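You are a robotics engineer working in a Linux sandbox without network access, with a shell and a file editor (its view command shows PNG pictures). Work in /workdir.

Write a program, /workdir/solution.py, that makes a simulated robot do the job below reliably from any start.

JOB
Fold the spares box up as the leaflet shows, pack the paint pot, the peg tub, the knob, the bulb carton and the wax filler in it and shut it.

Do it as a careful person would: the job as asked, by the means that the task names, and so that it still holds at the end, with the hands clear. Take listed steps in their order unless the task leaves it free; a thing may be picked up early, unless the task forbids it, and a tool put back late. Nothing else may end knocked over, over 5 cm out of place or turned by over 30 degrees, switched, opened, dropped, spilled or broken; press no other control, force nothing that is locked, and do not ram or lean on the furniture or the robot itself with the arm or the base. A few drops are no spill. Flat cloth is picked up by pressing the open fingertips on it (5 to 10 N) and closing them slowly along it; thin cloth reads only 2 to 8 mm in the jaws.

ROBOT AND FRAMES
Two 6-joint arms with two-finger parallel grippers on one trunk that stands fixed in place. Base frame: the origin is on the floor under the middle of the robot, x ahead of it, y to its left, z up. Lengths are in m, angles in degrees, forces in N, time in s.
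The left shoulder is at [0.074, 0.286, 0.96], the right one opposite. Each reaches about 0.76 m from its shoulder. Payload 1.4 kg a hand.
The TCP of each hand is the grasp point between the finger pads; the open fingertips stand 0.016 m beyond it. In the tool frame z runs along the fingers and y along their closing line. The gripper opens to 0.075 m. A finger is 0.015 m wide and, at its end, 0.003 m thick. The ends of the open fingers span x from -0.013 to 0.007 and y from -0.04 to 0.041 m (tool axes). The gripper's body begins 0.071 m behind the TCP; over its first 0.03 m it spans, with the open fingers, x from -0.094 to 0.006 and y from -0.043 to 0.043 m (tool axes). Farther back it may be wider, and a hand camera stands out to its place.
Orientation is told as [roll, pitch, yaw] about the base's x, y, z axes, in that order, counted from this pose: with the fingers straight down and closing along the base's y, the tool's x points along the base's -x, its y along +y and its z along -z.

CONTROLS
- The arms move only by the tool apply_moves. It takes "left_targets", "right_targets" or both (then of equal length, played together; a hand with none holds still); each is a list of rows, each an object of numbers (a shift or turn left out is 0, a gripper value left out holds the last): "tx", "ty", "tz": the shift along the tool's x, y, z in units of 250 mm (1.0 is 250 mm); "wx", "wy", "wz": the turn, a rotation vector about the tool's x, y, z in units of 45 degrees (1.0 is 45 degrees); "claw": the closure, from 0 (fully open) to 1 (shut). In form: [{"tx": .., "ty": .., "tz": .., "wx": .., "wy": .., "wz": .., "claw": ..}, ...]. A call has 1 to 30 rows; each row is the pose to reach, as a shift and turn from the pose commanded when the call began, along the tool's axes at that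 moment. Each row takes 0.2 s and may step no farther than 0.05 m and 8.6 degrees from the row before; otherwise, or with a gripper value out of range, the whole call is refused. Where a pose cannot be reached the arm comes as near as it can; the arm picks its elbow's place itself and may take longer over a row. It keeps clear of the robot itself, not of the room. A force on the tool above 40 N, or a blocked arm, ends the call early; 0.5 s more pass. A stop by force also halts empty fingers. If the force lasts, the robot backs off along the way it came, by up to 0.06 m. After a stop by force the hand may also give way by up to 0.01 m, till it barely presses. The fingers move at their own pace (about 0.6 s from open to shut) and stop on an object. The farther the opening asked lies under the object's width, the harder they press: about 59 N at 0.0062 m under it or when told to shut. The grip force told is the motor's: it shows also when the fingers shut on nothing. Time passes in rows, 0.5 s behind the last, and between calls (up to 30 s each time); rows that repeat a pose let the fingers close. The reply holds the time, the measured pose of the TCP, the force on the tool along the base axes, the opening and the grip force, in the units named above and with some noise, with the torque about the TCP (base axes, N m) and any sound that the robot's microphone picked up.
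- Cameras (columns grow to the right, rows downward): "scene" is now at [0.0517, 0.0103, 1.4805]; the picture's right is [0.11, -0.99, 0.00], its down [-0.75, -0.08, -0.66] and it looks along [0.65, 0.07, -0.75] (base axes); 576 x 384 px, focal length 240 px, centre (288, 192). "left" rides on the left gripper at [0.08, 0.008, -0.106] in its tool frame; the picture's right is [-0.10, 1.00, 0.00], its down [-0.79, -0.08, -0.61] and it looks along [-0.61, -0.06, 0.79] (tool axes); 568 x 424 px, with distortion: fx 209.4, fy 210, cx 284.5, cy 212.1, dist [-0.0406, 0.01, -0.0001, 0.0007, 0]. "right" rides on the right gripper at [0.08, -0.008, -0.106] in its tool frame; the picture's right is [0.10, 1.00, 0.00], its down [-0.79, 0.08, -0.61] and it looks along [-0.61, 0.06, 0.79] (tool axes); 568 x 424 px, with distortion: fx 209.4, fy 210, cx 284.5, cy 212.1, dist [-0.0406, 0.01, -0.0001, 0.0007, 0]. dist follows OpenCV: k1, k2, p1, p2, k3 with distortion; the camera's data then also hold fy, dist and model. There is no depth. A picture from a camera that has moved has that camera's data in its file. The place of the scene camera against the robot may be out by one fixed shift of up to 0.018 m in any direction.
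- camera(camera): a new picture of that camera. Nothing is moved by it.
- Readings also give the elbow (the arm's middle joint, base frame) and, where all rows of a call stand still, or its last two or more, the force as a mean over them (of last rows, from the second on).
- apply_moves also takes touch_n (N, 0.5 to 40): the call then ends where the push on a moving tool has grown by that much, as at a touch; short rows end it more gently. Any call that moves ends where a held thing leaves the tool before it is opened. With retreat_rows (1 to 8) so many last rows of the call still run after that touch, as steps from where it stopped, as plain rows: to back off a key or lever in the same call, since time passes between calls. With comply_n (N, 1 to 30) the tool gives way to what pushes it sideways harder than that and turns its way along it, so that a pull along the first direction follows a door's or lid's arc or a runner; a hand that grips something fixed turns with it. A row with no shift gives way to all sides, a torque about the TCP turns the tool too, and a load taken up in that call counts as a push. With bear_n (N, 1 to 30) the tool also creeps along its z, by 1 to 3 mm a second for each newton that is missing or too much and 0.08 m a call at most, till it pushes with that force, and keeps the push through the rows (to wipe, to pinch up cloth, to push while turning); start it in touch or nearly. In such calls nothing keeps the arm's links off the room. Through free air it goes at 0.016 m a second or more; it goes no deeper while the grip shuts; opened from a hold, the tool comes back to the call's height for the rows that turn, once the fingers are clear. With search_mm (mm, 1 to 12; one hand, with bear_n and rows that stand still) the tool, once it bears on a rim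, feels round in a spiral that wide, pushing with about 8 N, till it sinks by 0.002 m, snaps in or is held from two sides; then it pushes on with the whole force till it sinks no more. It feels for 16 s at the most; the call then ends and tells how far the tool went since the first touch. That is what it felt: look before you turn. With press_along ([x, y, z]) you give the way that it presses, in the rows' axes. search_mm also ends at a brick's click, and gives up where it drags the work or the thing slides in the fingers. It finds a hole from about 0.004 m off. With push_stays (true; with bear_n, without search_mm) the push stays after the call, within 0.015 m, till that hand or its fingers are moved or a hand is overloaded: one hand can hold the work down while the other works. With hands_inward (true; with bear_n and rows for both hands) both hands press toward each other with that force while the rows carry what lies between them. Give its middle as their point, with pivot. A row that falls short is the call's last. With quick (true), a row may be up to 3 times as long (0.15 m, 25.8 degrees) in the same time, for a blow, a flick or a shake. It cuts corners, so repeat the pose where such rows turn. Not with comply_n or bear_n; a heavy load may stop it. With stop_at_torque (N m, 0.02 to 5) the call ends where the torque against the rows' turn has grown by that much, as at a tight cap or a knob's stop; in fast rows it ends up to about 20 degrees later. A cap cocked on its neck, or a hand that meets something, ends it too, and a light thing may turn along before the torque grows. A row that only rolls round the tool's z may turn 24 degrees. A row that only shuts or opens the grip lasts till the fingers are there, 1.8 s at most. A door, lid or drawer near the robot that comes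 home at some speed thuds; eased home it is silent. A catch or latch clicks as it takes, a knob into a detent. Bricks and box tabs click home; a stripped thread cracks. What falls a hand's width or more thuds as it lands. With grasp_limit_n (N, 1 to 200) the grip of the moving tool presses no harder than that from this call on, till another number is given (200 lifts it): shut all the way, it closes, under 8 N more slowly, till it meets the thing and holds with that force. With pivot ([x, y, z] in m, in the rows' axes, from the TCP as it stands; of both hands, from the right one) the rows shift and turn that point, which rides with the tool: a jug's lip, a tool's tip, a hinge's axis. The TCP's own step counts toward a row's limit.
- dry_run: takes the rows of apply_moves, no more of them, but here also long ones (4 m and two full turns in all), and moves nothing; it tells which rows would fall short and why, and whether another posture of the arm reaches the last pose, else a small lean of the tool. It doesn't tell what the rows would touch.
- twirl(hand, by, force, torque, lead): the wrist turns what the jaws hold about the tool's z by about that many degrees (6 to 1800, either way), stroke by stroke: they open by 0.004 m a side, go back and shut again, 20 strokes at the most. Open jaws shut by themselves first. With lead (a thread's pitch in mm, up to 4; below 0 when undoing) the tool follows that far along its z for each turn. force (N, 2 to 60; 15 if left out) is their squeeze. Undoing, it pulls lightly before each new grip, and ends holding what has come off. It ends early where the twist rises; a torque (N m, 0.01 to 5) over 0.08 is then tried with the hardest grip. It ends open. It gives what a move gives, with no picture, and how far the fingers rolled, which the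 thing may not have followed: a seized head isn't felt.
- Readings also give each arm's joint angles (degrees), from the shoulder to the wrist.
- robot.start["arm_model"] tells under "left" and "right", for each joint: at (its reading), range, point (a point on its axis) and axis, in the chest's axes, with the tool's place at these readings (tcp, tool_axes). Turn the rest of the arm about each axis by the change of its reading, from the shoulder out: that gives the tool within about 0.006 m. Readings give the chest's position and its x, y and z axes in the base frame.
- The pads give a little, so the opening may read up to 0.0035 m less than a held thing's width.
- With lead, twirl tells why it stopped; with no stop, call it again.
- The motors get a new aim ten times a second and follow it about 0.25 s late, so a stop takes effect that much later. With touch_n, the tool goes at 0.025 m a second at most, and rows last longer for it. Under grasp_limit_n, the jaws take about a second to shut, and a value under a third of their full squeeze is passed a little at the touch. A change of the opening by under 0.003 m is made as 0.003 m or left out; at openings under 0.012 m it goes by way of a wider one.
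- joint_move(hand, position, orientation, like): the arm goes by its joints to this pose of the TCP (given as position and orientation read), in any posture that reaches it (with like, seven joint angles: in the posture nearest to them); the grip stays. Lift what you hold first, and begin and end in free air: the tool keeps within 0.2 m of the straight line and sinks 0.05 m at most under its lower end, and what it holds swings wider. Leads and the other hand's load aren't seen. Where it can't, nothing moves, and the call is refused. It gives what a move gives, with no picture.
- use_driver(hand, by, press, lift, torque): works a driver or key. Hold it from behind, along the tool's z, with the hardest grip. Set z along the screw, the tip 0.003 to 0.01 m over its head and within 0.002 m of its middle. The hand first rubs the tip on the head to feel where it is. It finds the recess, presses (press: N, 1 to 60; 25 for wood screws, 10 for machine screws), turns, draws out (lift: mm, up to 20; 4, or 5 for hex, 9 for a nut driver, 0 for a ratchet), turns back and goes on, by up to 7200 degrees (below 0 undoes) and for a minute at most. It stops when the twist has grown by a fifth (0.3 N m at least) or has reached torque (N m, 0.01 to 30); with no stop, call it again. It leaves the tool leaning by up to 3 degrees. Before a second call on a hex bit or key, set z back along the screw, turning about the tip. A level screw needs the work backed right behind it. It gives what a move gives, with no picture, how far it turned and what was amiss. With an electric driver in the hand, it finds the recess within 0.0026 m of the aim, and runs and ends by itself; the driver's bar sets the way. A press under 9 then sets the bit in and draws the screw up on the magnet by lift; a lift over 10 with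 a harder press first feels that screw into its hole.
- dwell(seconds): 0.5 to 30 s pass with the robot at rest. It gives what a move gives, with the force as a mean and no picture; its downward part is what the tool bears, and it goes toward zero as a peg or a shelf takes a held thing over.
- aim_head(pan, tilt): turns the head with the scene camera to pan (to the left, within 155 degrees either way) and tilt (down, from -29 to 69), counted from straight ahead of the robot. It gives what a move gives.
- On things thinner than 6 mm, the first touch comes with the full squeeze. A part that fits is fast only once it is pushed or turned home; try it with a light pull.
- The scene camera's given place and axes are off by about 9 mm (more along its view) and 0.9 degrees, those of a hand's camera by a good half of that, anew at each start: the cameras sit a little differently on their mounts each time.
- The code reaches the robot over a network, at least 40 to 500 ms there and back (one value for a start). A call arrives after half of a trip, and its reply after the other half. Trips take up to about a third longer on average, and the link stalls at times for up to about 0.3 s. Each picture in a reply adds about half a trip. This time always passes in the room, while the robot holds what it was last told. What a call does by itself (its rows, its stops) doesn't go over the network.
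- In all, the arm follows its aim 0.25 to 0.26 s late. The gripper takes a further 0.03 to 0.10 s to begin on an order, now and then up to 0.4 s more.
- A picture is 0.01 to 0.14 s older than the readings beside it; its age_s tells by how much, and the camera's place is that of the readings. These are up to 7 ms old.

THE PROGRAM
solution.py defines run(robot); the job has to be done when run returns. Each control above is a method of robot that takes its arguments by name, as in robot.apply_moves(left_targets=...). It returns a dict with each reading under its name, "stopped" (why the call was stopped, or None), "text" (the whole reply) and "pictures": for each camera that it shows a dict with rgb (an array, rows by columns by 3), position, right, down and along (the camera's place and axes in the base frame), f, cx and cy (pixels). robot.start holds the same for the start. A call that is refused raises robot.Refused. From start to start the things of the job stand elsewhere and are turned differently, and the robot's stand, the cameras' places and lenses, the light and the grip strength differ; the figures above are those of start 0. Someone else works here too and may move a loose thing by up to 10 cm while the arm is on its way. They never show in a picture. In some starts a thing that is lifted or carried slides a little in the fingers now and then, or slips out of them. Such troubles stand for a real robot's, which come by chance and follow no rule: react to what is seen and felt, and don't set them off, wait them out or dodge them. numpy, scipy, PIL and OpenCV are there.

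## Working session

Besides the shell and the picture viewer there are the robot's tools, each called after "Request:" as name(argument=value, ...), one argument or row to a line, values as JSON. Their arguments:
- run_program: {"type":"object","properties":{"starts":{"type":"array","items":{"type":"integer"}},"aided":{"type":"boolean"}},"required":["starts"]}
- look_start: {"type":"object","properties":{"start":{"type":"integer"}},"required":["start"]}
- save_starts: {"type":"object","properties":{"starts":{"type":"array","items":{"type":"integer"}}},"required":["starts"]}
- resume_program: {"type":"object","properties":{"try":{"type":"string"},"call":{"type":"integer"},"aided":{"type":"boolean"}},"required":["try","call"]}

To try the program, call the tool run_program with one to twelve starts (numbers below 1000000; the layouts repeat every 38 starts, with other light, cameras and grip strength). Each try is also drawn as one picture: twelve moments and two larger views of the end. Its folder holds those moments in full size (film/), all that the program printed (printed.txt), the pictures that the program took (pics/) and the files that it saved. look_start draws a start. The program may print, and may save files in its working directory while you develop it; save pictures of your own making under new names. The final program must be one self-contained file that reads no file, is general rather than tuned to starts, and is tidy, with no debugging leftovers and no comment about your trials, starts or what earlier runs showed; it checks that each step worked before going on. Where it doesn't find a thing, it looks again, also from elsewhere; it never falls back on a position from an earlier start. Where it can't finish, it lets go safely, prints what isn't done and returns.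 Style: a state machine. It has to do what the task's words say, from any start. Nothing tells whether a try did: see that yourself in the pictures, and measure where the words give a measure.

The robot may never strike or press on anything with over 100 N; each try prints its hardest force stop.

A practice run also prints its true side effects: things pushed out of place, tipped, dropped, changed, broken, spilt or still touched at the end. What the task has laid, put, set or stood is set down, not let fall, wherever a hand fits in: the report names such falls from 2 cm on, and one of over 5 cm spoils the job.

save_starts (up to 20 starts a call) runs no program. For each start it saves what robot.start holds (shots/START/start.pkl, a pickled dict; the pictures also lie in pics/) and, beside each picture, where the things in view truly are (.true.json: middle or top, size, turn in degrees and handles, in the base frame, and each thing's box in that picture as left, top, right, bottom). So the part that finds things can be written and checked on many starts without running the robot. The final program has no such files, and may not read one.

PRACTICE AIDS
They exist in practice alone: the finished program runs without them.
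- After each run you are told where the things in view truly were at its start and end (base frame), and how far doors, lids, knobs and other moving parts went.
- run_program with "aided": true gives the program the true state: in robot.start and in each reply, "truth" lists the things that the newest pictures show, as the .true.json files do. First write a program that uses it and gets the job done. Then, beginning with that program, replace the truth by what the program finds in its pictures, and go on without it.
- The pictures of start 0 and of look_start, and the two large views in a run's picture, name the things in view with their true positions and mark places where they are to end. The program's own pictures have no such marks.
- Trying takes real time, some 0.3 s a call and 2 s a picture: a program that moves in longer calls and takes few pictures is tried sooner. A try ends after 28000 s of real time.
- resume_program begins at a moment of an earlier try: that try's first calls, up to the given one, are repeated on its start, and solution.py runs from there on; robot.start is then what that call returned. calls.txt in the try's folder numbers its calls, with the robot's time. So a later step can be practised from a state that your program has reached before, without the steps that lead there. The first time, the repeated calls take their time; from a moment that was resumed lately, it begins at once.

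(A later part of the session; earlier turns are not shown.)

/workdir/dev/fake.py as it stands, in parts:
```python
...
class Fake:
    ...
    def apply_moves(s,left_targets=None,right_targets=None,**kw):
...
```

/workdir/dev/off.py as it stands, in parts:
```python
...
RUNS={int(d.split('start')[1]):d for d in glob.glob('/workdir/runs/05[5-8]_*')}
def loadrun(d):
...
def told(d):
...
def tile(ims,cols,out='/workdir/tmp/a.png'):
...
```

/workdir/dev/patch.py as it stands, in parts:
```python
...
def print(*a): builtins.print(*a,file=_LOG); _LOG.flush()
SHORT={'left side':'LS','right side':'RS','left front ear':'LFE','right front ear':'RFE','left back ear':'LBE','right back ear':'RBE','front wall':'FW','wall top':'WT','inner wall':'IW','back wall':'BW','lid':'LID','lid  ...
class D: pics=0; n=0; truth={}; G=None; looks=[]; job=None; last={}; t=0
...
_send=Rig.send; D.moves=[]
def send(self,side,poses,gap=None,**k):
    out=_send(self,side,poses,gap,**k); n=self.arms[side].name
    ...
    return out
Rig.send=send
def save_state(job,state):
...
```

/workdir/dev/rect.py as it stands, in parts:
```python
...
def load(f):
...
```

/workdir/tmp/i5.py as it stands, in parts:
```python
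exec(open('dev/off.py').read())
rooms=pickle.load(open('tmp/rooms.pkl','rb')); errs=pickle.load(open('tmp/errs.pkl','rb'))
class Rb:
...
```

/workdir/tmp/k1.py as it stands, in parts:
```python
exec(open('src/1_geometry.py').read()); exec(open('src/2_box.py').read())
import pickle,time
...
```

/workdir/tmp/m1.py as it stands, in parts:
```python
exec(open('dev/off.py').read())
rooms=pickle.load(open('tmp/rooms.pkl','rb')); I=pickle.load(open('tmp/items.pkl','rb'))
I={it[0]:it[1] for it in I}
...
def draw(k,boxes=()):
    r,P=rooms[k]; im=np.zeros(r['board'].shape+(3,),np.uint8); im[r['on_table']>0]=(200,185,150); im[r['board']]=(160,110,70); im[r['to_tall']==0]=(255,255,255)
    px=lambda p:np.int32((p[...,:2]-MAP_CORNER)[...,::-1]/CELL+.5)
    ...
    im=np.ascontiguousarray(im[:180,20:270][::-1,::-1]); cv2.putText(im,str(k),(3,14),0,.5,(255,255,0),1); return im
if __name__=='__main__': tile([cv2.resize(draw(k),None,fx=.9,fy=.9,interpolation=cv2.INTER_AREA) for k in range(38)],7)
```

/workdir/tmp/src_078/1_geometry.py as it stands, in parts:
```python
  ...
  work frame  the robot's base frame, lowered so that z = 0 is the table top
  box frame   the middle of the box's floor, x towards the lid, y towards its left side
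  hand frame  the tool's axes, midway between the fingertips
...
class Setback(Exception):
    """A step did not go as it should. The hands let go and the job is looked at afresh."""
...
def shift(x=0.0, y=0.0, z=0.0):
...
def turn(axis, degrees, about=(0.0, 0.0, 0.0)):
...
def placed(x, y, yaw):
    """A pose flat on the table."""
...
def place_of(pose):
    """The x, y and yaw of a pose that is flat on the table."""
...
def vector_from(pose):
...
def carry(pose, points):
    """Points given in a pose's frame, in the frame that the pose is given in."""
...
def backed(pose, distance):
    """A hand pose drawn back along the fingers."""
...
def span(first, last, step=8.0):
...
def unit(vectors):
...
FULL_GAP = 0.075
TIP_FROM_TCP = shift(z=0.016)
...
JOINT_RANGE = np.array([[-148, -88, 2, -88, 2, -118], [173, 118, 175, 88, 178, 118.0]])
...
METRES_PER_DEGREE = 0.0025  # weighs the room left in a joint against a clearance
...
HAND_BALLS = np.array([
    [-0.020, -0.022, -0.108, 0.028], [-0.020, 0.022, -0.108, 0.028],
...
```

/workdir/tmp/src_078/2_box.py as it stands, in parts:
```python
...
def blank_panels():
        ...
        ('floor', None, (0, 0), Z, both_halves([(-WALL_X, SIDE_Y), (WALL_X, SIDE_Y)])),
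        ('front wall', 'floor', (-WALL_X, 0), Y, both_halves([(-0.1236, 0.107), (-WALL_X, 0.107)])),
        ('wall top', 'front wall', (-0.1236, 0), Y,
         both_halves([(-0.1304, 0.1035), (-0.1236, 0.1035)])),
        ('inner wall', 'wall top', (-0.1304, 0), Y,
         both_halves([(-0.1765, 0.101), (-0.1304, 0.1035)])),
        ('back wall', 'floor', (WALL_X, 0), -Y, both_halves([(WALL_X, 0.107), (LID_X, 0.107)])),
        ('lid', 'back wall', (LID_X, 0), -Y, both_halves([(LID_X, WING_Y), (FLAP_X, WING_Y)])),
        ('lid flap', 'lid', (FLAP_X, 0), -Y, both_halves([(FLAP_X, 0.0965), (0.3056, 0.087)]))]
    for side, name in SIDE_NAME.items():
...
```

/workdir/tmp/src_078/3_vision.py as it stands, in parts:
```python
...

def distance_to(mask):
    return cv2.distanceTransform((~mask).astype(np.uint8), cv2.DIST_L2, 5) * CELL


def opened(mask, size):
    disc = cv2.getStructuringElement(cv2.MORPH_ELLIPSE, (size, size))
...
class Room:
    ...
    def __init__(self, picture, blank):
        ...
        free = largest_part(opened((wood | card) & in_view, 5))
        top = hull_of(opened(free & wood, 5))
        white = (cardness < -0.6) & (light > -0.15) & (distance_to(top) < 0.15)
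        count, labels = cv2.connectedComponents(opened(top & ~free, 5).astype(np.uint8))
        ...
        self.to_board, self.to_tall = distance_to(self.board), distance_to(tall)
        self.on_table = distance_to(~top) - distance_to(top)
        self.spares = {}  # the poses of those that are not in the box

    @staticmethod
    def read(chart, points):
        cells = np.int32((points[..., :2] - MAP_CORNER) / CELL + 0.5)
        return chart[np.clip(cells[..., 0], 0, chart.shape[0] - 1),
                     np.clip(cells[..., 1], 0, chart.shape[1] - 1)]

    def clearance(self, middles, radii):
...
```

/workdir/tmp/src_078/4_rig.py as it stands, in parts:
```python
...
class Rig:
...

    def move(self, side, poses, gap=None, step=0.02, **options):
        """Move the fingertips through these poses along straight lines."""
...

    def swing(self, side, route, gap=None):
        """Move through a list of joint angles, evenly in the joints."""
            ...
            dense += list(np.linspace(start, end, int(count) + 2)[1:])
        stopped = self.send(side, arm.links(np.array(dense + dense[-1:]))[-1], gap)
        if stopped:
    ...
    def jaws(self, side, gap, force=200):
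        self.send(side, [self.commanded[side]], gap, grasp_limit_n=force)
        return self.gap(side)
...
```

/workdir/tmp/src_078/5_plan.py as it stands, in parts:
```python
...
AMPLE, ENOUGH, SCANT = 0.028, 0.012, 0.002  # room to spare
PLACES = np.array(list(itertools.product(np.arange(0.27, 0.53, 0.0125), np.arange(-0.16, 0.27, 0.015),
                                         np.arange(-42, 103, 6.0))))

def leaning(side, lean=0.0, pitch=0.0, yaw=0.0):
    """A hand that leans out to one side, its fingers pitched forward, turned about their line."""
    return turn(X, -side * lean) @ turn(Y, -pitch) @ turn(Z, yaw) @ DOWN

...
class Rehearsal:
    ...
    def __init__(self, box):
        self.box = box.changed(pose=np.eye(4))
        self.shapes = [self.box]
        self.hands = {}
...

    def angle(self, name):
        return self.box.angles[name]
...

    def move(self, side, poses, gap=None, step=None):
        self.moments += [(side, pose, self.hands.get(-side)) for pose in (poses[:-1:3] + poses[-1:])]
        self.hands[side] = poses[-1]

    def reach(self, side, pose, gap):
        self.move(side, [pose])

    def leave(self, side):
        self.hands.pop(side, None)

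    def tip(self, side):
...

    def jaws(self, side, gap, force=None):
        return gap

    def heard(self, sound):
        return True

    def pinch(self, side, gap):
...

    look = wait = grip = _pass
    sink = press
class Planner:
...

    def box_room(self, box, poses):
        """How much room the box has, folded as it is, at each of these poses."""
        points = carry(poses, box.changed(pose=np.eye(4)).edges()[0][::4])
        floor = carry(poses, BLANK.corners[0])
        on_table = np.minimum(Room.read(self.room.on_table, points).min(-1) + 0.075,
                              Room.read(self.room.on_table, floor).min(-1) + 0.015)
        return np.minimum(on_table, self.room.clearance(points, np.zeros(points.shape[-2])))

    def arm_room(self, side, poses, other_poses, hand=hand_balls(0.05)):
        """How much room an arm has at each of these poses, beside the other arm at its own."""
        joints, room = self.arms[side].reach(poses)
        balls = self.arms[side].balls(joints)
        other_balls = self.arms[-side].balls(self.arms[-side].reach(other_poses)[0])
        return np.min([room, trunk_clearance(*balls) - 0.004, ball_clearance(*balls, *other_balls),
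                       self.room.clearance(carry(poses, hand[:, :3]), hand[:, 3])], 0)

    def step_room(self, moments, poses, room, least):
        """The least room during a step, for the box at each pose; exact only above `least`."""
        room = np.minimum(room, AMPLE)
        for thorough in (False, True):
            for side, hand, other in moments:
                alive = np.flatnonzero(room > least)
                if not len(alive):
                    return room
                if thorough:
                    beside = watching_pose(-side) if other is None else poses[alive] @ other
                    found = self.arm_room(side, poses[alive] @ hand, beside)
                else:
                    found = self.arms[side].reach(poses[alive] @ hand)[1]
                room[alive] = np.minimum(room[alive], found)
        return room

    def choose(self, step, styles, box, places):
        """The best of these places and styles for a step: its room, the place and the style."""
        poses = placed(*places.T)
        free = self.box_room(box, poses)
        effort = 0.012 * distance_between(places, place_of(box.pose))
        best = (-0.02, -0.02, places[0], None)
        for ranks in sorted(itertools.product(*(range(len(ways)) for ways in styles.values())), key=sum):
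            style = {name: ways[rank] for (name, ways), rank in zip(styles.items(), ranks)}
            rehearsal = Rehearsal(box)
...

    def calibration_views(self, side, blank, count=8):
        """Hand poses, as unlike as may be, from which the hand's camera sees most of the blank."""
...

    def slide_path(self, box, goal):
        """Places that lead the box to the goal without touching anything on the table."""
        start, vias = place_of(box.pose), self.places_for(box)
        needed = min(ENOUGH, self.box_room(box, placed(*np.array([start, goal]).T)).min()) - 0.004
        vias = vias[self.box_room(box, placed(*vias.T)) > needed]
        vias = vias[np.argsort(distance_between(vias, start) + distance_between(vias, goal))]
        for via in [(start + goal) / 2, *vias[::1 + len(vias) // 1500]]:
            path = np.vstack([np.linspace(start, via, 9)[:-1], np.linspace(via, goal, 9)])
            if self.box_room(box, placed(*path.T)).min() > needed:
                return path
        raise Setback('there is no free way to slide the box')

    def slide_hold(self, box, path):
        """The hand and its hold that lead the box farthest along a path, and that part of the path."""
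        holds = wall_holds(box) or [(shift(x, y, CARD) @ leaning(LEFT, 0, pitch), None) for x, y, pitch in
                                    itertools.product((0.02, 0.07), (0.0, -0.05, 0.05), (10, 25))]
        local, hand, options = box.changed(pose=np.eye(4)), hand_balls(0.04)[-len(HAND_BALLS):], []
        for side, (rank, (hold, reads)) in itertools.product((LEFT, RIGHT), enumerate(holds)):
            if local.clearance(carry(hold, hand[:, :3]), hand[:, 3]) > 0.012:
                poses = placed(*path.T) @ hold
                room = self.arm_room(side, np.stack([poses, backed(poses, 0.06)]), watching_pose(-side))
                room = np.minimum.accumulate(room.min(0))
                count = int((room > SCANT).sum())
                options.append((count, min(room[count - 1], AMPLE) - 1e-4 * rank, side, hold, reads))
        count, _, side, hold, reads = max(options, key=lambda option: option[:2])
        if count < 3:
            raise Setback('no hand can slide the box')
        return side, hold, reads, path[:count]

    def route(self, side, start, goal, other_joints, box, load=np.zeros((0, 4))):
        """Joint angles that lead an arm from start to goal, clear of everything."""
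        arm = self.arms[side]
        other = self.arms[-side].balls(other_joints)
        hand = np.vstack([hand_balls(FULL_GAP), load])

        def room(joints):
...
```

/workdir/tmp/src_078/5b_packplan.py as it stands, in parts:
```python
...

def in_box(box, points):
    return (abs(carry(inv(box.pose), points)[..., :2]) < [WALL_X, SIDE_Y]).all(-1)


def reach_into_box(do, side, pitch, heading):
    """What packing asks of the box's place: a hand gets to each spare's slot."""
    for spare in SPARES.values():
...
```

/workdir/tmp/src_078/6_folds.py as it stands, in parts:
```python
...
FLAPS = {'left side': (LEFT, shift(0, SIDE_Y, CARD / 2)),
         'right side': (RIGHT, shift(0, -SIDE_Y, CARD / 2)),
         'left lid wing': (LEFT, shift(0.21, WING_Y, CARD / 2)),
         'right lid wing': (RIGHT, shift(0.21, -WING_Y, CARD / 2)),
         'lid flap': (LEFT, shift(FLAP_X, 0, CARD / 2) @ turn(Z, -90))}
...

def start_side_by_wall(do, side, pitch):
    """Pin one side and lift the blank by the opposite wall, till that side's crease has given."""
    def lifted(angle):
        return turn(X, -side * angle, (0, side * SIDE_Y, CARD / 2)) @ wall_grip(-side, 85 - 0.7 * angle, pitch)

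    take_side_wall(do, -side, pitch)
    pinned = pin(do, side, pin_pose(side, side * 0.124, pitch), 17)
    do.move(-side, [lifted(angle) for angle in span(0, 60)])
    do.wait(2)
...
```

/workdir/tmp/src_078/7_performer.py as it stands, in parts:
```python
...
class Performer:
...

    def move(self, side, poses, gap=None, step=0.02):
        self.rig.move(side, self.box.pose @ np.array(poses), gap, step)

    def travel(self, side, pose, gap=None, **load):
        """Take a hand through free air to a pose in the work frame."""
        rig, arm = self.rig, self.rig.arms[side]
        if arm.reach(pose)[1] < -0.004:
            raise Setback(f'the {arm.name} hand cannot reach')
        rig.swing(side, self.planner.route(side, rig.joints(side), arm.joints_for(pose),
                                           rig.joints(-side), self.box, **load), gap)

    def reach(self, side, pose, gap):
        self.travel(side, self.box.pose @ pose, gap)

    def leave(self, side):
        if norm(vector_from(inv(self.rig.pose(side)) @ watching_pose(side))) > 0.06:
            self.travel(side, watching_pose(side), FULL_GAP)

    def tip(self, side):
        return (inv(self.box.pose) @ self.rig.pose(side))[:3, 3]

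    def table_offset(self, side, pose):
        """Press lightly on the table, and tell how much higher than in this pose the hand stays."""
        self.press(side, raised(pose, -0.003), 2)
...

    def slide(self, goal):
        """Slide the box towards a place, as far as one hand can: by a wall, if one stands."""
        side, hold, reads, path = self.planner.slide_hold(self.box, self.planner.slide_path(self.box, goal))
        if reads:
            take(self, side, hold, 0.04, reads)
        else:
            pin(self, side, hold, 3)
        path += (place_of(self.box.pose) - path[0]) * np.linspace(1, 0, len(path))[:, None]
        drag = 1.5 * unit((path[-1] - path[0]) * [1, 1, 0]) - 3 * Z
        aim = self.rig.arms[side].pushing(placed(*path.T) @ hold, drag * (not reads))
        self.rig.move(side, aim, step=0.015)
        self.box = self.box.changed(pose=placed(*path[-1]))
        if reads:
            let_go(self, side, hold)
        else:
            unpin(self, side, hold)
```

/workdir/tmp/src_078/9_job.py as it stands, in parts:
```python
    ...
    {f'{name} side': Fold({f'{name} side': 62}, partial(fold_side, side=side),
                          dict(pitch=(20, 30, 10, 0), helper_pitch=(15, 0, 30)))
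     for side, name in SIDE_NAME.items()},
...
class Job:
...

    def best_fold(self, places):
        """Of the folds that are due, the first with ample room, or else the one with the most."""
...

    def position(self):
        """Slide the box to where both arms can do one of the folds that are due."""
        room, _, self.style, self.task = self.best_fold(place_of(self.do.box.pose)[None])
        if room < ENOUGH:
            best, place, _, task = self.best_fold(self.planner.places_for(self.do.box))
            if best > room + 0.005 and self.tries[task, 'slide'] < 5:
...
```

View /workdir/tmp/a.png

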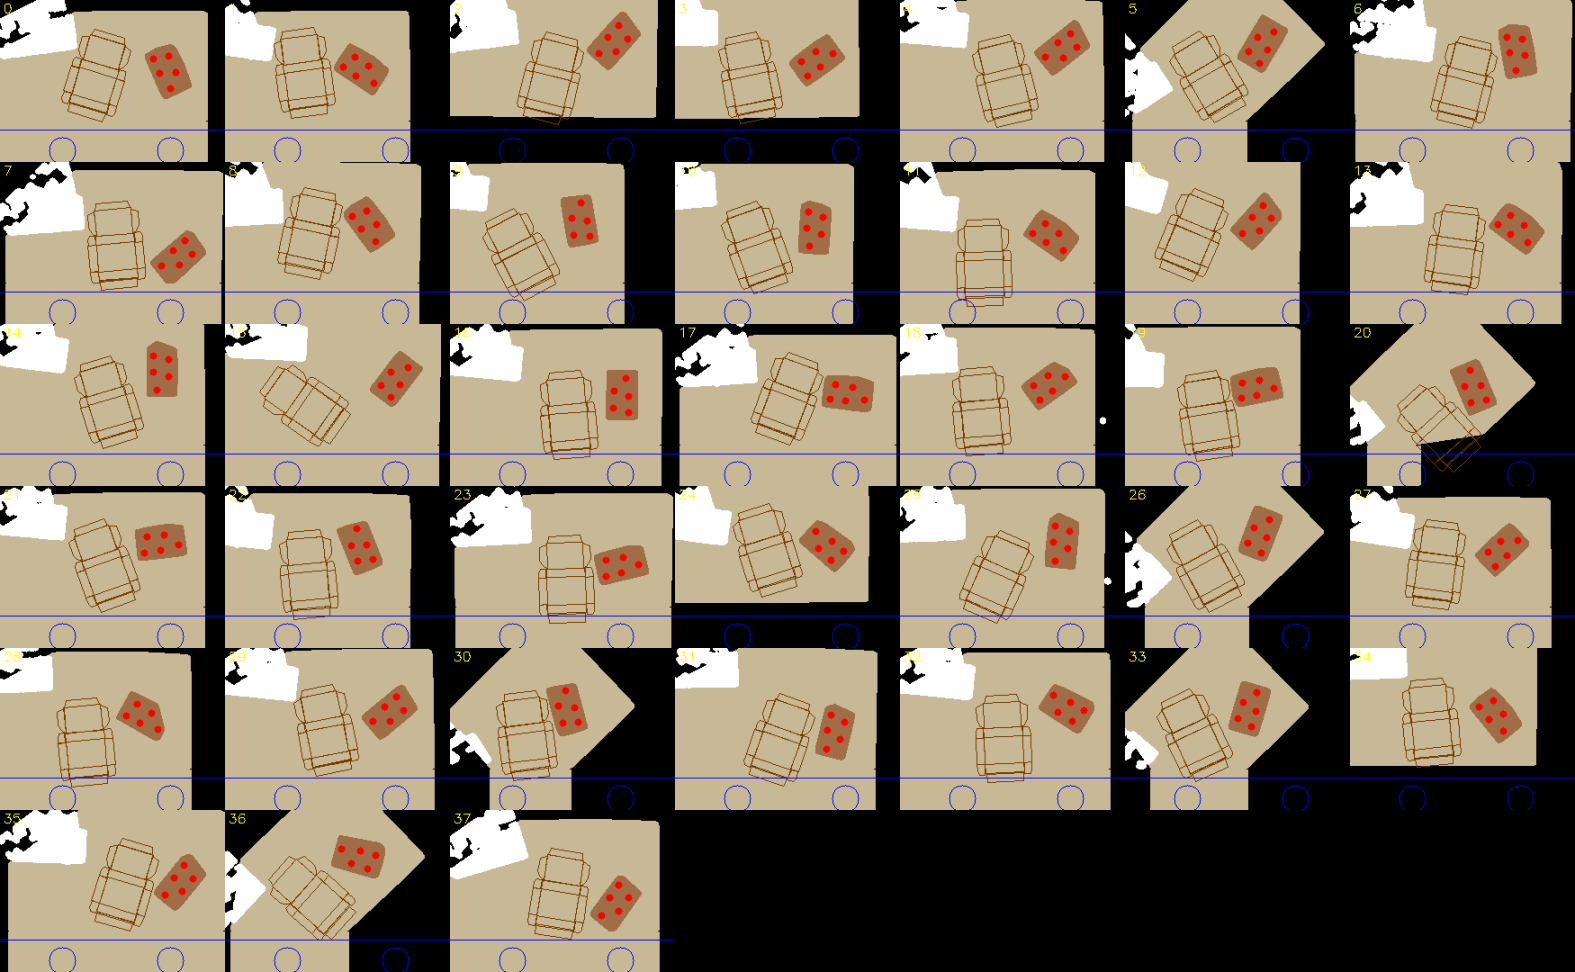

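```bash
cd /workdir; cat > tmp/p1.py <<'E'
exec(open('dev/off.py').read())
import traceback
rooms=pickle.load(open('tmp/rooms.pkl','rb')); errs=pickle.load(open('tmp/errs.pkl','rb'))
AFTER={'left side':{'left side':79},'right side':{'right side':79},'front wall':{'front wall':40},'inner wall':{'front wall':90,'wall top':80,'inner wall':100,'left side':89,'right side':89,'left front ear':90,'right front ear':90},'back wall':{'back wall':42},'lid flap':{'lid flap':68},'packing':{},'lid':{},'left lid wing':{'left lid wing':87},'right lid wing':{'right lid wing':87}}
SH={'left side':'LS','right side':'RS','left front ear':'LFE','right front ear':'RFE','left back ear':'LBE','right back ear':'RBE','front wall':'FW','inner wall':'IW','back wall':'BW','lid flap':'TK','left lid wing':'LW','right lid wing':'RW','packing':'PK','lid':'LID'}
class Rg: camera_seats=Rig(type("R",(),dict(start=pickle.load(open("shots/0/start.pkl","rb"))))).camera_seats
def setup(k):
    rig=Rg(); rig.arms={s:Arm(s) for s in (1,-1)}
    for s in (1,-1): rig.arms[s].__dict__=errs[k][s]
    room=Room.__new__(Room); room.__dict__=copy.deepcopy(rooms[k][0]); return Planner(rig,room),Box(rooms[k][1])
def why(pl,box,n,place,style):
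    P=placed(*place); r=Rehearsal(box); lines=[]; mv=r.move
    def move(side,poses,*a,**k):
        n0=len(r.moments); mv(side,poses,*a,**k); f=[x for x in traceback.extract_stack() if '6_folds' in x.filename or '5b' in x.filename][-1]; lines.extend(['%s:%d'%(f.name[:8],f.lineno)]*(len(r.moments)-n0))
    r.move=move; FOLDS[n].step(r,**style); out=[(pl.box_room(box,P[None])[0],'box')]
    for (side,h,o,*_),ln in zip(r.moments,lines):
        H=(P@h)[None]; O=watching_pose(-side) if o is None else (P@o)[None]; a=pl.arms[side]; j,re=a.reach(H); b=a.balls(j); ob=pl.arms[-side].balls(pl.arms[-side].reach(O)[0]); hand=hand_balls(.05)
        st=np.minimum(j-JOINT_RANGE[0],JOINT_RANGE[1]-j)[0]; t='LR'[side<0]+' '+ln+' '
        out+=[(re[0],t+('j%d'%(st.argmin()+1) if abs(st.min()*METRES_PER_DEGREE-re[0])<1e-6 else 'far')),(trunk_clearance(*b)[0]-.004,t+'trunk'),(ball_clearance(*b,*ob)[0],t+'arm'),(pl.room.clearance(carry(H,hand[:,:3]),hand[:,3])[0],t+'room')]
    out.sort(); seen=[]; 
    for v,t in out:
        if v<out[0][0]+.008 and (t[0],t.split()[-1]) not in [(u[0],u.split()[-1]) for _,u in seen]: seen.append((v,t))
    return '; '.join('%s %d'%(t,round(v*1e3)) for v,t in seen[:4])
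def plan(k,steps=9,verbose=False):
    pl,box=setup(k); job=Job.__new__(Job); job.planner=pl; job.do=Rg(); out='%d: '%k; job.tries=collections.Counter()
    for step in LEAFLET[:steps]:
        job.to_fold=list(step)
        while job.to_fold:
            job.do.box=box; room,place,style,n=job.best_fold(pl.places_for(box)); ok=''
            try:
                for it in range(4):
                    if distance_between(place,place_of(box.pose))<.003: break
                    box=box.changed(pose=placed(*pl.slide_hold(box,pl.slide_path(box,place))[-1][-1]))
            except Setback as e: ok='!'+str(e)[:12]
            if verbose>1 or verbose and (room<.012 or ok): out+='\n %s %d %s %s %s %s'%(SH[n],round(room*1e3),np.int32(place*[100,100,1]),list((style or {}).values()),ok,why(pl,box,n,place,style) if style else '')
            elif room<.012 or ok: out+='%s %d%s, '%(SH[n],round(room*1e3),ok)
            box=box.changed(AFTER.get(n,{n:82}),placed(*place)); job.to_fold.remove(n)
            if n=='packing': pl.room.spares={}
    return out
if __name__=='__main__':
    from multiprocessing import Pool
    ks=[int(a) for a in sys.argv[1:] if a.isdigit()] or range(38); st=[int(a[1:]) for a in sys.argv[1:] if a[0]=='s']
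    with Pool(2) as p: R=p.starmap(plan,[(k,st[0] if st else 9,sum(a.count('v') for a in sys.argv[1:])) for k in ks],1)
    print('fine:',*[r[:-2] for r in R if r.endswith(': ')]); print('\n'.join(r for r in R if not r.endswith(': ')))
E
time OMP_NUM_THREADS=1 python3 tmp/p1.py s1 v
```

```text
fine: 0 2 4 6 7 13 14 16 17 21 24 25 27 28 29 31 32 35
1: 
 RS 4 [34 13 18] [30, 0]  R fold_sid:149 room 4; box 5; L start_si:112 j4 6
3: 
 RS 0 [37  7 12] [20, 15]  R fold_sid:150 room 0; box 0; L start_si:112 j4 6
5: 
 LS 7 [45 13 30] [20, 30]  box 7; L twist_up:128 j4 8; L unpin:81 trunk 8; R start_si:94 room 10
8: 
 RS 9 [35 10 12] [30, 15]  R fold_sid:149 room 9; L take:52 trunk 13
9: 
 RS 4 [35 13 12] [30, 15]  R twist_up:128 far 4; R fold_sid:149 room 6; box 7; L take:52 trunk 12
10: 
 RS 3 [37 16 36] [30, 15]  L take:52 trunk 3; R fold_sid:146 room 5; L start_si:112 j4 11
11: 
 RS 5 [35  9  6] [30, 15]  box 5; R fold_sid:149 room 13
12: 
 LS 0 [ 39  15 -22] [20, 15]  box 0; R start_si:97 far 4; R start_si:100 trunk 7
 RS 0 [37  3 -6] [20, 15]  box 0; R twist_up:128 j4 1; R fold_sid:149 trunk 4
15: 
 LS -20 [ 27 -16  54] []  
 RS 25 [39  4  0] [30, 15] !no hand can  R twist_up:128 j4 25; L start_si:112 j4 26; R fold_sid:149 room 30
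18: 
 RS 10 [34  7 12] [30, 15]  box 10; R fold_sid:149 room 15; L take:52 trunk 17
19: 
 RS 0 [35  7 12] [20, 15]  box 0; R twist_up:128 j4 1
20: 
 RS -7 [39  0 42] [30, 15]  R fold_sid:149 room -7; L pin:75 room -1; L start_si:94 trunk -1; box 0
 LS 0 [39  3  6] [20, 30] !no hand can  box 0; L unpin:81 trunk 1; R start_si:112 room 6
22: 
 RS 0 [37  6  6] [20, 15]  box 0; R fold_sid:150 room 2; R twist_up:128 j4 4
23: 
 RS 2 [35  3 -6] [20, 15]  R fold_sid:149 room 2; R fold_sid:146 trunk 3; R twist_up:128 j4 4
26: 
 RS 3 [35  9 28] [30, 0]  L start_si:100 trunk 3; R fold_sid:149 room 4; box 11
 LS 0 [38 -1 12] [20, 15]  box 0; L twist_up:128 j4 2; R start_si:112 j4 3; L fold_sid:146 trunk 6
30: 
 LS 0 [39  7  7] [20, 15]  box 0; L fold_sid:143 room 2; R start_si:97 room 4
 RS 0 [38  6 12] [20, 15]  box 0; R twist_up:128 room 1
33: 
 RS 0 [34  3 24] [20, 0]  box 0; R pin:75 room 2; L start_si:100 trunk 6
 LS 0 [37  1 12] [20, 15]  box 0; R start_si:112 j4 3; L fold_sid:146 trunk 3
34: 
 RS 5 [38 16 30] [30, 15]  R fold_sid:149 room 5; R twist_up:128 far 7; L take:52 trunk 8
36: 
 LS -20 [ 27 -16  47] []  
 RS 18 [39 13 30] [30, 15] !no hand can  R fold_sid:146 room 18; L start_si:112 j4 19; L take:50 trunk 23; box 25
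37: 
 RS 10 [44  3  6] [20, 30]  R fold_sid:149 room 10; R twist_up:128 far 12; box 14
real	1m16.853s
user	2m7.500s
sys	0m19.064s
```

```bash
cd /workdir; python3 - <<'E'
import re
def sub(f,a,b,n=1):
    s=open(f).read(); assert s.count(a)>=1,(f,a); 
    if n==1: assert s.count(a)==1,(f,a,s.count(a))
    open(f,'w').write(s.replace(a,b))
V='src/3_vision.py'
sub(V,'''def distance_to(mask):
    return cv2.distanceTransform((~mask).astype(np.uint8), cv2.DIST_L2, 5) * CELL
''','''def distance_to(mask):
    """A map of the distance to a region; inside of it, less than zero."""
    outside, inside = (cv2.distanceTransform(np.uint8(part), cv2.DIST_L2, 5) for part in (~mask, mask))
    return np.where(mask, 0.5 - inside, outside - 0.5) * CELL
''')
sub(V,"        top = hull_of(opened(free & wood, 5))\n","        top = hull_of(opened(free & wood, 5) | in_box(blank, MAP_POINTS))\n")
sub(V,"self.on_table = distance_to(~top) - distance_to(top)","self.on_table = -distance_to(top)")
sub(V,'''        cells = np.int32((points[..., :2] - MAP_CORNER) / CELL + 0.5)
        return chart[np.clip(cells[..., 0], 0, chart.shape[0] - 1),
                     np.clip(cells[..., 1], 0, chart.shape[1] - 1)]
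''','''        cells = np.int32((points[..., :2] - MAP_CORNER) / CELL + 0.5)
        return chart[np.clip(cells[..., 0], 0, chart.shape[0] - 1),
                     np.clip(cells[..., 1], 0, chart.shape[1] - 1)]
''')
P='src/5b_packplan.py'
sub(P,'''def in_box(box, points):
    return (abs(carry(inv(box.pose), points)[..., :2]) < [WALL_X, SIDE_Y]).all(-1)


''','')
open('src/2_box.py','a').write('''
def in_box(box, points):
    return (abs(carry(inv(box.pose), points)[..., :2]) < [WALL_X, SIDE_Y]).all(-1)


''')
E
tail -12 src/2_box.py; cat > tmp/k2.py <<'E'
exec(open('dev/off.py').read())
I={it[0]:it[1] for it in pickle.load(open('tmp/items.pkl','rb'))}; rooms={}
for k in sorted(RUNS):
    o=loadrun(RUNS[k])[0]; pic=Picture(o['pic'],told(o['pic'])); b=search_blank(pic)
    b2,poses,inf=fit_box(b,[pic],np.r_[.02,.02,4,[1e-3]*14],[(.012,.015)],(.02,.02,.01,.006,.003,.003)); pic.pose=poses[0]
    room=Room(pic,b2); room.spares=I[k]; rooms[k]=(room.__dict__,b2.pose)
pickle.dump(rooms,open('tmp/rooms.pkl','wb'))
E
python3 tmp/k2.py; sed -i "s/im\[r\['to_tall'\]==0\]/im[r['to_tall']<0]/; /^I={it/d; /^for k in rooms: rooms/d; /^pickle.dump(rooms/d; s/; I=pickle.load(open('tmp\/items.pkl','rb'))//" tmp/m1.py; python3 - <<'E'
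import cv2,numpy as np,glob
ims=[]
for k in (20,30,33,36,5,3):
    d=glob.glob('/workdir/runs/05[5-8]_start%d'%k)[0]; f=[f for f in sorted(glob.glob(d+'/pics/*scene.png')) if '000_' not in f][0]; ims.append(cv2.imread(f)[20:300,80:500])
cv2.imwrite('/workdir/tmp/a.png',np.vstack([np.hstack(ims[:3]),np.hstack(ims[3:])]))
E
```

```text
        along = (CARD / 2 - origin[..., 2]) / (rays[..., 2] + 1e-12)
        inside = BLANK.beyond(origin + rays * along[..., None]) < CARD / 2
        along = np.where(inside & (along > 0), along, np.inf)
        nearest = along.min(0)
        return np.where(np.isfinite(nearest), along.argmin(0), -1), nearest



def in_box(box, points):
    return (abs(carry(inv(box.pose), points)[..., :2]) < [WALL_X, SIDE_Y]).all(-1)
```

View /workdir/tmp/a.png

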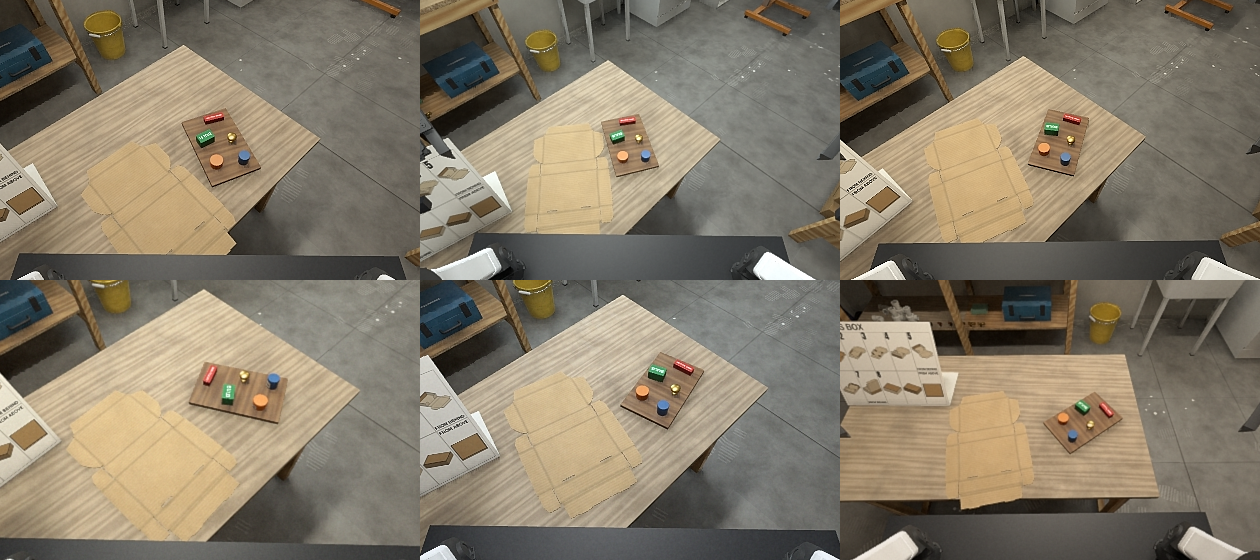

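```bash
cd /workdir; cat > dev/ed.py <<'E'
def sub(f,a,b,n=1):
    f=[x for x in __import__('glob').glob('/workdir/src/%s_*.py'%f)][0] if '/' not in f else f
    s=open(f).read(); assert s.count(a)>=1,(f,a)
    if n==1: assert s.count(a)==1,(f,a,s.count(a))
    open(f,'w').write(s.replace(a,b))
def between(f,a,b,new):
    f=[x for x in __import__('glob').glob('/workdir/src/%s_*.py'%f)][0] if '/' not in f else f
    s=open(f).read(); assert s.count(a)==1,(f,a,s.count(a)); i=s.index(a); j=s.index(b,i+1) if b else len(s)
    open(f,'w').write(s[:i]+new+s[j:])
E
python3 - <<'E'
exec(open('dev/ed.py').read())
sub('2','nearest\n\n\n\ndef in_box','nearest\n\n\ndef in_box')
between('4','    def send(self','    def move(self','''    def rows(self, side, poses, gap):
        origin, rows = inv(self.commanded[side] @ inv(TIP_FROM_TCP)), []
        for pose in poses:
            change = vector_from(origin @ pose @ inv(TIP_FROM_TCP)) / np.repeat([0.25, np.pi / 4], 3)
            rows.append(dict(zip(('tx', 'ty', 'tz', 'wx', 'wy', 'wz'), change.tolist())))
            if gap is not None:
                rows[-1]['claw'] = float(np.clip(1 - gap / FULL_GAP, 0, 1))
        return rows

    def send(self, paths, gap=None, **options):
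        """Play poses, given as readings, by one hand or both. Returns why they were stopped."""
        for first in range(0, max(map(len, paths.values())), 30):
            parts = {side: poses[first:first + 30] for side, poses in paths.items()}
            targets = {f'{SIDE_NAME[side]}_targets': self.rows(side, poses, gap)
                       for side, poses in parts.items()}
            try:
                self.reading = self.robot.apply_moves(**targets, **options)
            except self.robot.Refused as refusal:
                raise Setback(f'a move was refused: {refusal}') from None
            self.sounds += self.reading['text'].partition('heard:')[2].partition('\\n')[0]
            stopped = self.reading['stopped'] or ('out of reach' in self.reading['text'] and 'out of reach')
            for side, poses in parts.items():
                self.commanded[side] = self.read_pose(side) if stopped else poses[-1]
            if stopped:
                return stopped
        return None

''')
between('4','    def move(self','    def swing(self','''    def move(self, side, poses, gap=None, step=0.02):
        """Move the fingertips through these poses along straight lines."""
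        self.move_together({side: poses}, gap, step)

    def move_together(self, paths, gap=None, step=0.02):
        dense = {side: [self.aim(side)] for side in paths}
        for poses in zip(*paths.values()):
            legs = [(rows, rows[-1], pose) for rows, pose in zip(dense.values(), poses)]
            count = max(rows_needed(start, end, step) for _, start, end in legs)
            for rows, start, end in legs:
                rows += [between(start, end, (k + 1) / count) for k in range(count)]
        for side, rows in dense.items():
            arm, rows = self.arms[side], np.array(rows[1:])
            if arm.reach(rows)[1].min() < -0.004:
                raise Setback(f'the {arm.name} hand cannot reach')
            dense[side] = arm.links(arm.joints_for(rows))[-1]
        stopped = self.send(dense, gap)
        if stopped and not ('held thing' in stopped and gap is not None):
            raise Setback(f'a move was stopped: {stopped}')
        if stopped:  # the robot takes card that yields between moving jaws for a lost load
            self.move_together({side: poses[-1:] for side, poses in paths.items()}, gap, step)

''')
sub('4','self.send(side, arm.links(np.array(dense + dense[-1:]))[-1], gap)','self.send({side: arm.links(np.array(dense + dense[-1:]))[-1]}, gap)')
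sub('4','self.send(side, [self.commanded[side]], gap, grasp_limit_n=force)','self.send({side: [self.commanded[side]]}, gap, grasp_limit_n=force)')
between('dev/patch.py','def send(self,side','Rig.send=send','''def send(self,paths,gap=None,**k):
    out=_send(self,paths,gap,**k)
    for side in paths: n=self.arms[side].name; D.moves.append((D.n,side,self.commanded[side],self.read_pose(side),self.reading[n+'_contact_force'],self.reading[n+'_ft_torque']))
    return out
''')
# rehearsal with gaps
between('5','        self.shapes = [self.box]','    def angle','''        self.hands, self.gaps, self.moments = {}, {}, []

''')
between('5','    def move(self, side, poses','    def leave','''    def move(self, side, poses, gap=None, step=None):
        self.gaps[side] = self.gaps.get(side, FULL_GAP) if gap is None else gap
        self.moments += [(side, pose, self.gaps[side], self.hands.get(-side))
                         for pose in poses[:-1:3] + poses[-1:]]
        self.hands[side] = poses[-1]

    def reach(self, side, pose, gap):
        self.move(side, [pose], gap)

''')
sub('5','''    def jaws(self, side, gap, force=None):
        return gap
''','''    def jaws(self, side, gap, force=None):
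        self.gaps[side] = gap

    def grip(self, side, reads):
        self.gaps[side] = reads[1]
''')
sub('5','look = wait = grip = _pass','look = wait = _pass')
between('5','    def box_room','    def calibration_views','''    def box_room(self, box, poses):
        """How much room the box has, folded as it is, at each of these poses."""
        points = carry(poses, box.changed(pose=np.eye(4)).edges()[0][::4])
        floor = carry(poses, BLANK.corners[0])
        on_table = np.minimum(Room.read(self.room.on_table, points).min(-1) + 0.075,
                              Room.read(self.room.on_table, floor).min(-1) + 0.015)
        return np.minimum(on_table, 2 * self.room.clearance(points, np.zeros(points.shape[-2])))

    def arm_room(self, side, poses, other_poses, hand=hand_balls(0.05)):
        """How much room an arm has at each of these poses, beside the other arm at its own."""
        joints, room = self.arms[side].reach(poses)
        balls = self.arms[side].balls(joints)
        other_balls = self.arms[-side].balls(self.arms[-side].reach(other_poses)[0])
        middles = carry(poses, hand[:, :3])
        over_table = np.where(middles[..., 2] < 0.008, Room.read(self.room.on_table, middles), 1)
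        return np.min([room, trunk_clearance(*balls) - 0.004, ball_clearance(*balls, *other_balls),
                       self.room.clearance(middles, hand[:, 3]), over_table.min(-1)], 0)

    def step_room(self, moments, poses, room, least):
        """The least room during a step, for the box at each pose; exact only above `least`."""
        room = np.minimum(room, AMPLE)
        mixed = sorted(enumerate(moments), key=lambda entry: entry[0] % 7)
        for thorough, (_, (side, hand, gap, other)) in itertools.product((False, True), mixed):
            alive = np.flatnonzero(room > least)
            if not len(alive):
                break
            if thorough:
                beside = watching_pose(-side) if other is None else poses[alive] @ other
                found = self.arm_room(side, poses[alive] @ hand, beside, hand_balls(gap))
            else:
                found = self.arms[side].reach(poses[alive] @ hand)[1]
            room[alive] = np.minimum(room[alive], found)
        return room

    def choose(self, step, styles, box, places):
        """The best of these places and styles for a step: its room, the place and the style."""
        poses = placed(*places.T)
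        free = self.box_room(box, poses)
        effort = 0.012 * distance_between(places, place_of(box.pose))
        best = (-0.02, -0.02, places[0], None)
        for ranks in sorted(itertools.product(*(range(len(ways)) for ways in styles.values())), key=sum):
            style = {name: ways[rank] for (name, ways), rank in zip(styles.items(), ranks)}
            cost = effort + 0.0012 * sum(ranks)
            if best[0] + cost.min() < AMPLE:
                rehearsal = Rehearsal(box)
                step(rehearsal, **style)
                room = self.step_room(rehearsal.moments, poses, free, best[0] + cost)
                k = (room - cost).argmax()
                if room[k] - cost[k] > best[0]:
                    best = (room[k] - cost[k], room[k], places[k], style)
        return best[1:]

    def best_place(self, step, styles, box):
        """Where and how a step is best made: on a coarse grid, then on a fine one round that."""
        room, place, style = self.choose(step, styles, box, PLACES)
        if room < AMPLE - 0.008:
            return self.choose(step, styles, box, place + NEARBY)
        return room, place, style

''')
between('5','PLACES = np','\n\ndef leaning','''PLACES = np.array(list(itertools.product(span(0.27, 0.55, 0.02), span(-0.16, 0.28, 0.02),
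                                         span(-48, 104, 8))))
NEARBY = np.array(list(itertools.product(span(-0.02, 0.02, 0.005), span(-0.02, 0.02, 0.005),
                                         span(-8, 8, 2))))
''')
between('5','    @staticmethod\n    def places_for','    def route','''    def slide_path(self, box, goal):
        """Places that lead the box to the goal without touching anything on the table."""
        start = place_of(box.pose)
        needed = min(ENOUGH, self.box_room(box, placed(*np.array([start, goal]).T)).min()) - 0.006
        vias = PLACES[self.box_room(box, placed(*PLACES.T)) > needed]
        vias = vias[np.argsort(distance_between(vias, start) + distance_between(vias, goal))]
        for via in [(start + goal) / 2, *vias[::1 + len(vias) // 1500]]:
            path = np.vstack([np.linspace(start, via, 9)[:-1], np.linspace(via, goal, 9)])
            if self.box_room(box, placed(*path.T)).min() > needed:
                return path
        raise Setback('there is no free way to slide the box')

    def slide_holds(self, box, path):
        """What leads the box farthest along a path: one hand on a wall, or else both hands'
        fingertips on the card. Returns the holds, what the jaws should read, and that far a path."""
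        square = turn(Z, -path[:, 2].mean())
        options = [({side: hold}, reads) for hold, reads in wall_holds(box) for side in SIDE_NAME] or [
            ({side: shift(x) @ square @ pin_pose(side, side * 0.075, pitch) for side in SIDE_NAME}, None)
            for x, pitch in itertools.product((0.05, 0.01, 0.1, 0.15), (15, 30))]
        local, poses, rated = box.changed(pose=np.eye(4)), placed(*path.T), []
        for rank, (holds, reads) in enumerate(options):
            room = np.full(len(path), AMPLE)
            for (side, hold), back in itertools.product(holds.items(), (0, 0.06)):
                other = poses @ holds[-side] if -side in holds else watching_pose(-side)
                room = np.minimum(room, self.arm_room(side, poses @ backed(hold, back), other))
                room[:] *= local.clearance(carry(hold, HAND_BALLS[:, :3]), HAND_BALLS[:, 3]) > 0.012
            room = np.minimum.accumulate(room)
            count = int((room > SCANT).sum())
            rated.append((count, room[count - 1] - 5e-5 * rank, rank))
        count, _, rank = max(rated)
        if count < 3:
            raise Setback('no hand can slide the box')
        return *options[rank], path[:count]

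''')
between('7','    def slide(self',None,'''    def slide(self, goal):
        """Slide the box towards a place, as far as the hands can without a new hold."""
        holds, reads, path = self.planner.slide_holds(self.box, self.planner.slide_path(self.box, goal))
        for side, hold in holds.items():
            if reads:
                take(self, side, hold, 0.04, reads)
            else:
                pin(self, side, hold, 3)
        path += (place_of(self.box.pose) - path[0]) * np.linspace(1, 0, len(path))[:, None]
        aims = {}
        for side, hold in holds.items():
            poses = placed(*path.T) @ hold
            drag = 1.5 * unit(np.gradient(poses[:, :3, 3], axis=0)) - 3 * Z
            aims[side] = poses if reads else self.rig.arms[side].pushing(poses, drag[:, None][:, 0])
        self.rig.move_together(aims, step=0.015)
        self.box = self.box.changed(pose=placed(*path[-1]))
        for side, hold in holds.items():
            (let_go if reads else unpin)(self, side, hold)


''')
sub('7','drag[:, None][:, 0]','drag')
between('9','    def best_fold','    def position','''    def best_fold(self, plan):
        """Of the folds that are due, the first with ample room, or else the one with the most."""
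        plans = []
        for name in self.to_fold:
            plans.append((*plan(FOLDS[name].step, FOLDS[name].styles, self.do.box), name))
            if plans[-1][0] > AMPLE - 0.008:
                break
        return max(plans, key=lambda plan: plan[0])

''')
sub('9','self.best_fold(place_of(self.do.box.pose)[None])','self.best_fold(\n            partial(self.planner.choose, places=place_of(self.do.box.pose)[None]))')
sub('9','self.best_fold(self.planner.places_for(self.do.box))','self.best_fold(self.planner.best_place)')
sub('tmp/p1.py','job.best_fold(pl.places_for(box))','job.best_fold(pl.best_place)')
sub('tmp/p1.py','pl.slide_hold(','pl.slide_holds(')
sub('tmp/p1.py','(side,h,o,*_)','(side,h,gap,o)')
sub('tmp/p1.py','hand=hand_balls(.05)','hand=hand_balls(gap); m=carry(H,hand[:,:3])')
sub('tmp/p1.py',"t+'room')]","t+'room'),(np.where(m[...,2]<.008,Room.read(pl.room.on_table,m),1).min(),t+'edge')]")
# side styles
sub('6','''def start_side_by_wall(do, side, pitch):
    """Pin one side and lift the blank by the opposite wall, till that side's crease has given."""
    def lifted(angle):
        return turn(X, -side * angle, (0, side * SIDE_Y, CARD / 2)) @ wall_grip(-side, 85 - 0.7 * angle, pitch)

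    take_side_wall(do, -side, pitch)
    pinned = pin(do, side, pin_pose(side, side * 0.124, pitch), 17)''','''def start_side_by_wall(do, side, pitch):
    """Pin one side and lift the blank by the opposite wall, till that side's crease has given."""
    def lifted(angle):
        return (turn(X, -side * angle, (0, side * SIDE_Y, CARD / 2)) @ shift(x=0.03)
                @ wall_grip(-side, 85 - 0.7 * angle, pitch))

    take(do, -side, shift(x=0.03) @ wall_grip(-side, do.angle(f'{SIDE_NAME[-side]} side'), pitch), 0.04, ONE_CARD)
    pinned = pin(do, side, pin_pose(side, side * 0.124, pitch), 17)''')
sub('9','dict(pitch=(20, 30, 10, 0), helper_pitch=(15, 0, 30))','dict(pitch=(20, 30, 10, 38), helper_pitch=(15, 0, 30))')
E
grep -n "def torques" -A8 src/1_geometry.py | head -12; time OMP_NUM_THREADS=1 python3 tmp/p1.py s1 v
```

```text
195:    def torques(self, joints, force, point=(0.0, 0.0, 0.0)):
196-        """The torques about the joints of a force at a point of the hand."""
197-        *frames, hand = self.links(joints)
198-        point = carry(hand, np.array([point]))[..., 0, :]
199-        return np.stack([(np.cross(frame[..., :3, :3] @ axis, point - frame[..., :3, 3]) * force).sum(-1)
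200-                         for frame, axis in zip(frames, self.axes)], -1)
201-
202-    def misreading(self, joints):
203-        """By how much the joints truly stand off these readings."""
fine: 0 1 2 4 6 7 8 9 10 11 13 14 15 16 17 18 19 21 24 25 27 28 29 31 32 34 35 36
3: 
 RS 10 [36 20 40] [30, 15]  R pin:74 far 10; L start_si:113 j4 12; box 12; R fold_sid:150 room 14
5: 
 LS -12 [43  6 24] [20, 30]  R start_si:113 far -12; box -9; L twist_up:129 j4 -7; L unpin:81 trunk -6
12: 
 RS 10 [36 19 22] [38, 15]  L pin:72 trunk 10; R fold_sid:150 room 11; R twist_up:129 far 11
20: 
 RS 3 [32 16 14] [38, 0]  L start_si:100 trunk 3; R twist_up:129 far 4; box 5; R fold_sid:150 room 6
 LS -20 [ 25 -18 -56] [] !no hand can  
22: 
 RS 11 [37 15 14] [38, 15]  R fold_sid:150 room 11; R twist_up:129 far 12
23: 
 RS 7 [38  4 -8] [30, 15]  R fold_sid:150 trunk 7; R fold_sid:150 room 8; L start_si:113 j4 10; R twist_up:129 j4 12
26: 
 LS -12 [43  6 32] [20, 30]  L fold_sid:150 trunk -12; R start_si:113 far -11; box -9; L twist_up:129 j4 -7
30: 
 RS -5 [34 19 20] [38, 0]  R fold_sid:150 room -5; L start_si:100 trunk -4; R twist_up:129 far -2
 LS -20 [ 25 -18 -56] [] !no hand can  
33: 
 RS -1 [34 19 20] [38, 0]  R fold_sid:150 room -1; R twist_up:129 far 0; box 5
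 LS -20 [ 25 -18 -56] [] !no hand can  
37: 
 RS 8 [33  8 10] [20, 15]  R fold_sid:150 room 8; L pin:72 trunk 8; box 9; R twist_up:129 trunk 12
real	1m13.521s
user	2m9.500s
sys	0m13.669s
```

```bash
cd /workdir; python3 - <<'E'
exec(open('dev/ed.py').read())
between('9',"    {f'{name} side': Fold","    {f'{name} {end} ear'","""    *({f'{name} side': Fold({f'{name} side': 62}, partial(fold_side, side=side),
                            dict(pitch=(20, 30, 10, 38), helper_pitch=(15, 0, 30)))}
      for side, name in SIDE_NAME.items()),
""")
E
time OMP_NUM_THREADS=1 python3 tmp/p1.py s2 v 3 5 12 20 22 23 26 30 33 36 37; cat > tmp/m2.py <<'E'
exec(open('tmp/m1.py').read().split("if __name__")[0])
tile([cv2.resize(draw(k),None,fx=2,fy=2,interpolation=cv2.INTER_NEAREST) for k in map(int,sys.argv[1:])],3)
E
python3 tmp/m2.py 5 20 26 30 33 36
```

```text
fine: 36
3: 
 RS 10 [36 20 40] [30, 15]  R pin:74 far 10; L start_si:113 j4 12; box 12; R fold_sid:150 room 14
5: 
 LS 8 [44 13 28] [20, 15]  R start_si:94 room 8; L fold_sid:147 trunk 9; R pin:74 far 11; L fold_sid:147 room 11
12: 
 RS 10 [36 19 22] [38, 15]  L pin:72 trunk 10; R fold_sid:150 room 11; R twist_up:129 far 11
20: 
 LS -5 [44 19 36] [20, 30]  box -5; L fold_sid:144 trunk -4; R pin:74 far -4; L fold_sid:144 room -3
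 RS 6 [31 19 24] [38, 0]  L take:52 trunk 6; R fold_sid:150 room 6; R twist_up:129 far 8; L start_si:113 j4 10
22: 
 RS 11 [37 15 14] [38, 15]  R fold_sid:150 room 11; R twist_up:129 far 12
23: 
 RS 7 [38  4 -8] [30, 15]  R fold_sid:150 trunk 7; R fold_sid:150 room 8; L start_si:113 j4 10; R twist_up:129 j4 12
26: 
 LS 1 [42 13 26] [20, 15]  L fold_sid:144 trunk 1; R start_si:94 room 4; L fold_sid:147 room 4; box 5
30: 
 LS -20 [ 25 -18 -56] [] !no hand can  
 RS 6 [33 18 20] [38, 0]  R twist_up:129 trunk 6; R fold_sid:150 room 9; R twist_up:129 far 11; L take:52 trunk 13
33: 
 LS -8 [47 22  0] [20, 30]  L fold_sid:144 room -8; R start_si:97 room -6; R pin:74 far -5; box -5
 RS 1 [34 22 32] [38, 15]  R fold_sid:150 room 1; R twist_up:129 far 7
37: 
 RS 8 [33  8 10] [20, 15]  R fold_sid:150 room 8; L pin:72 trunk 8; box 9; R twist_up:129 trunk 12
real	0m24.988s
user	0m42.160s
sys	0m4.396s
```

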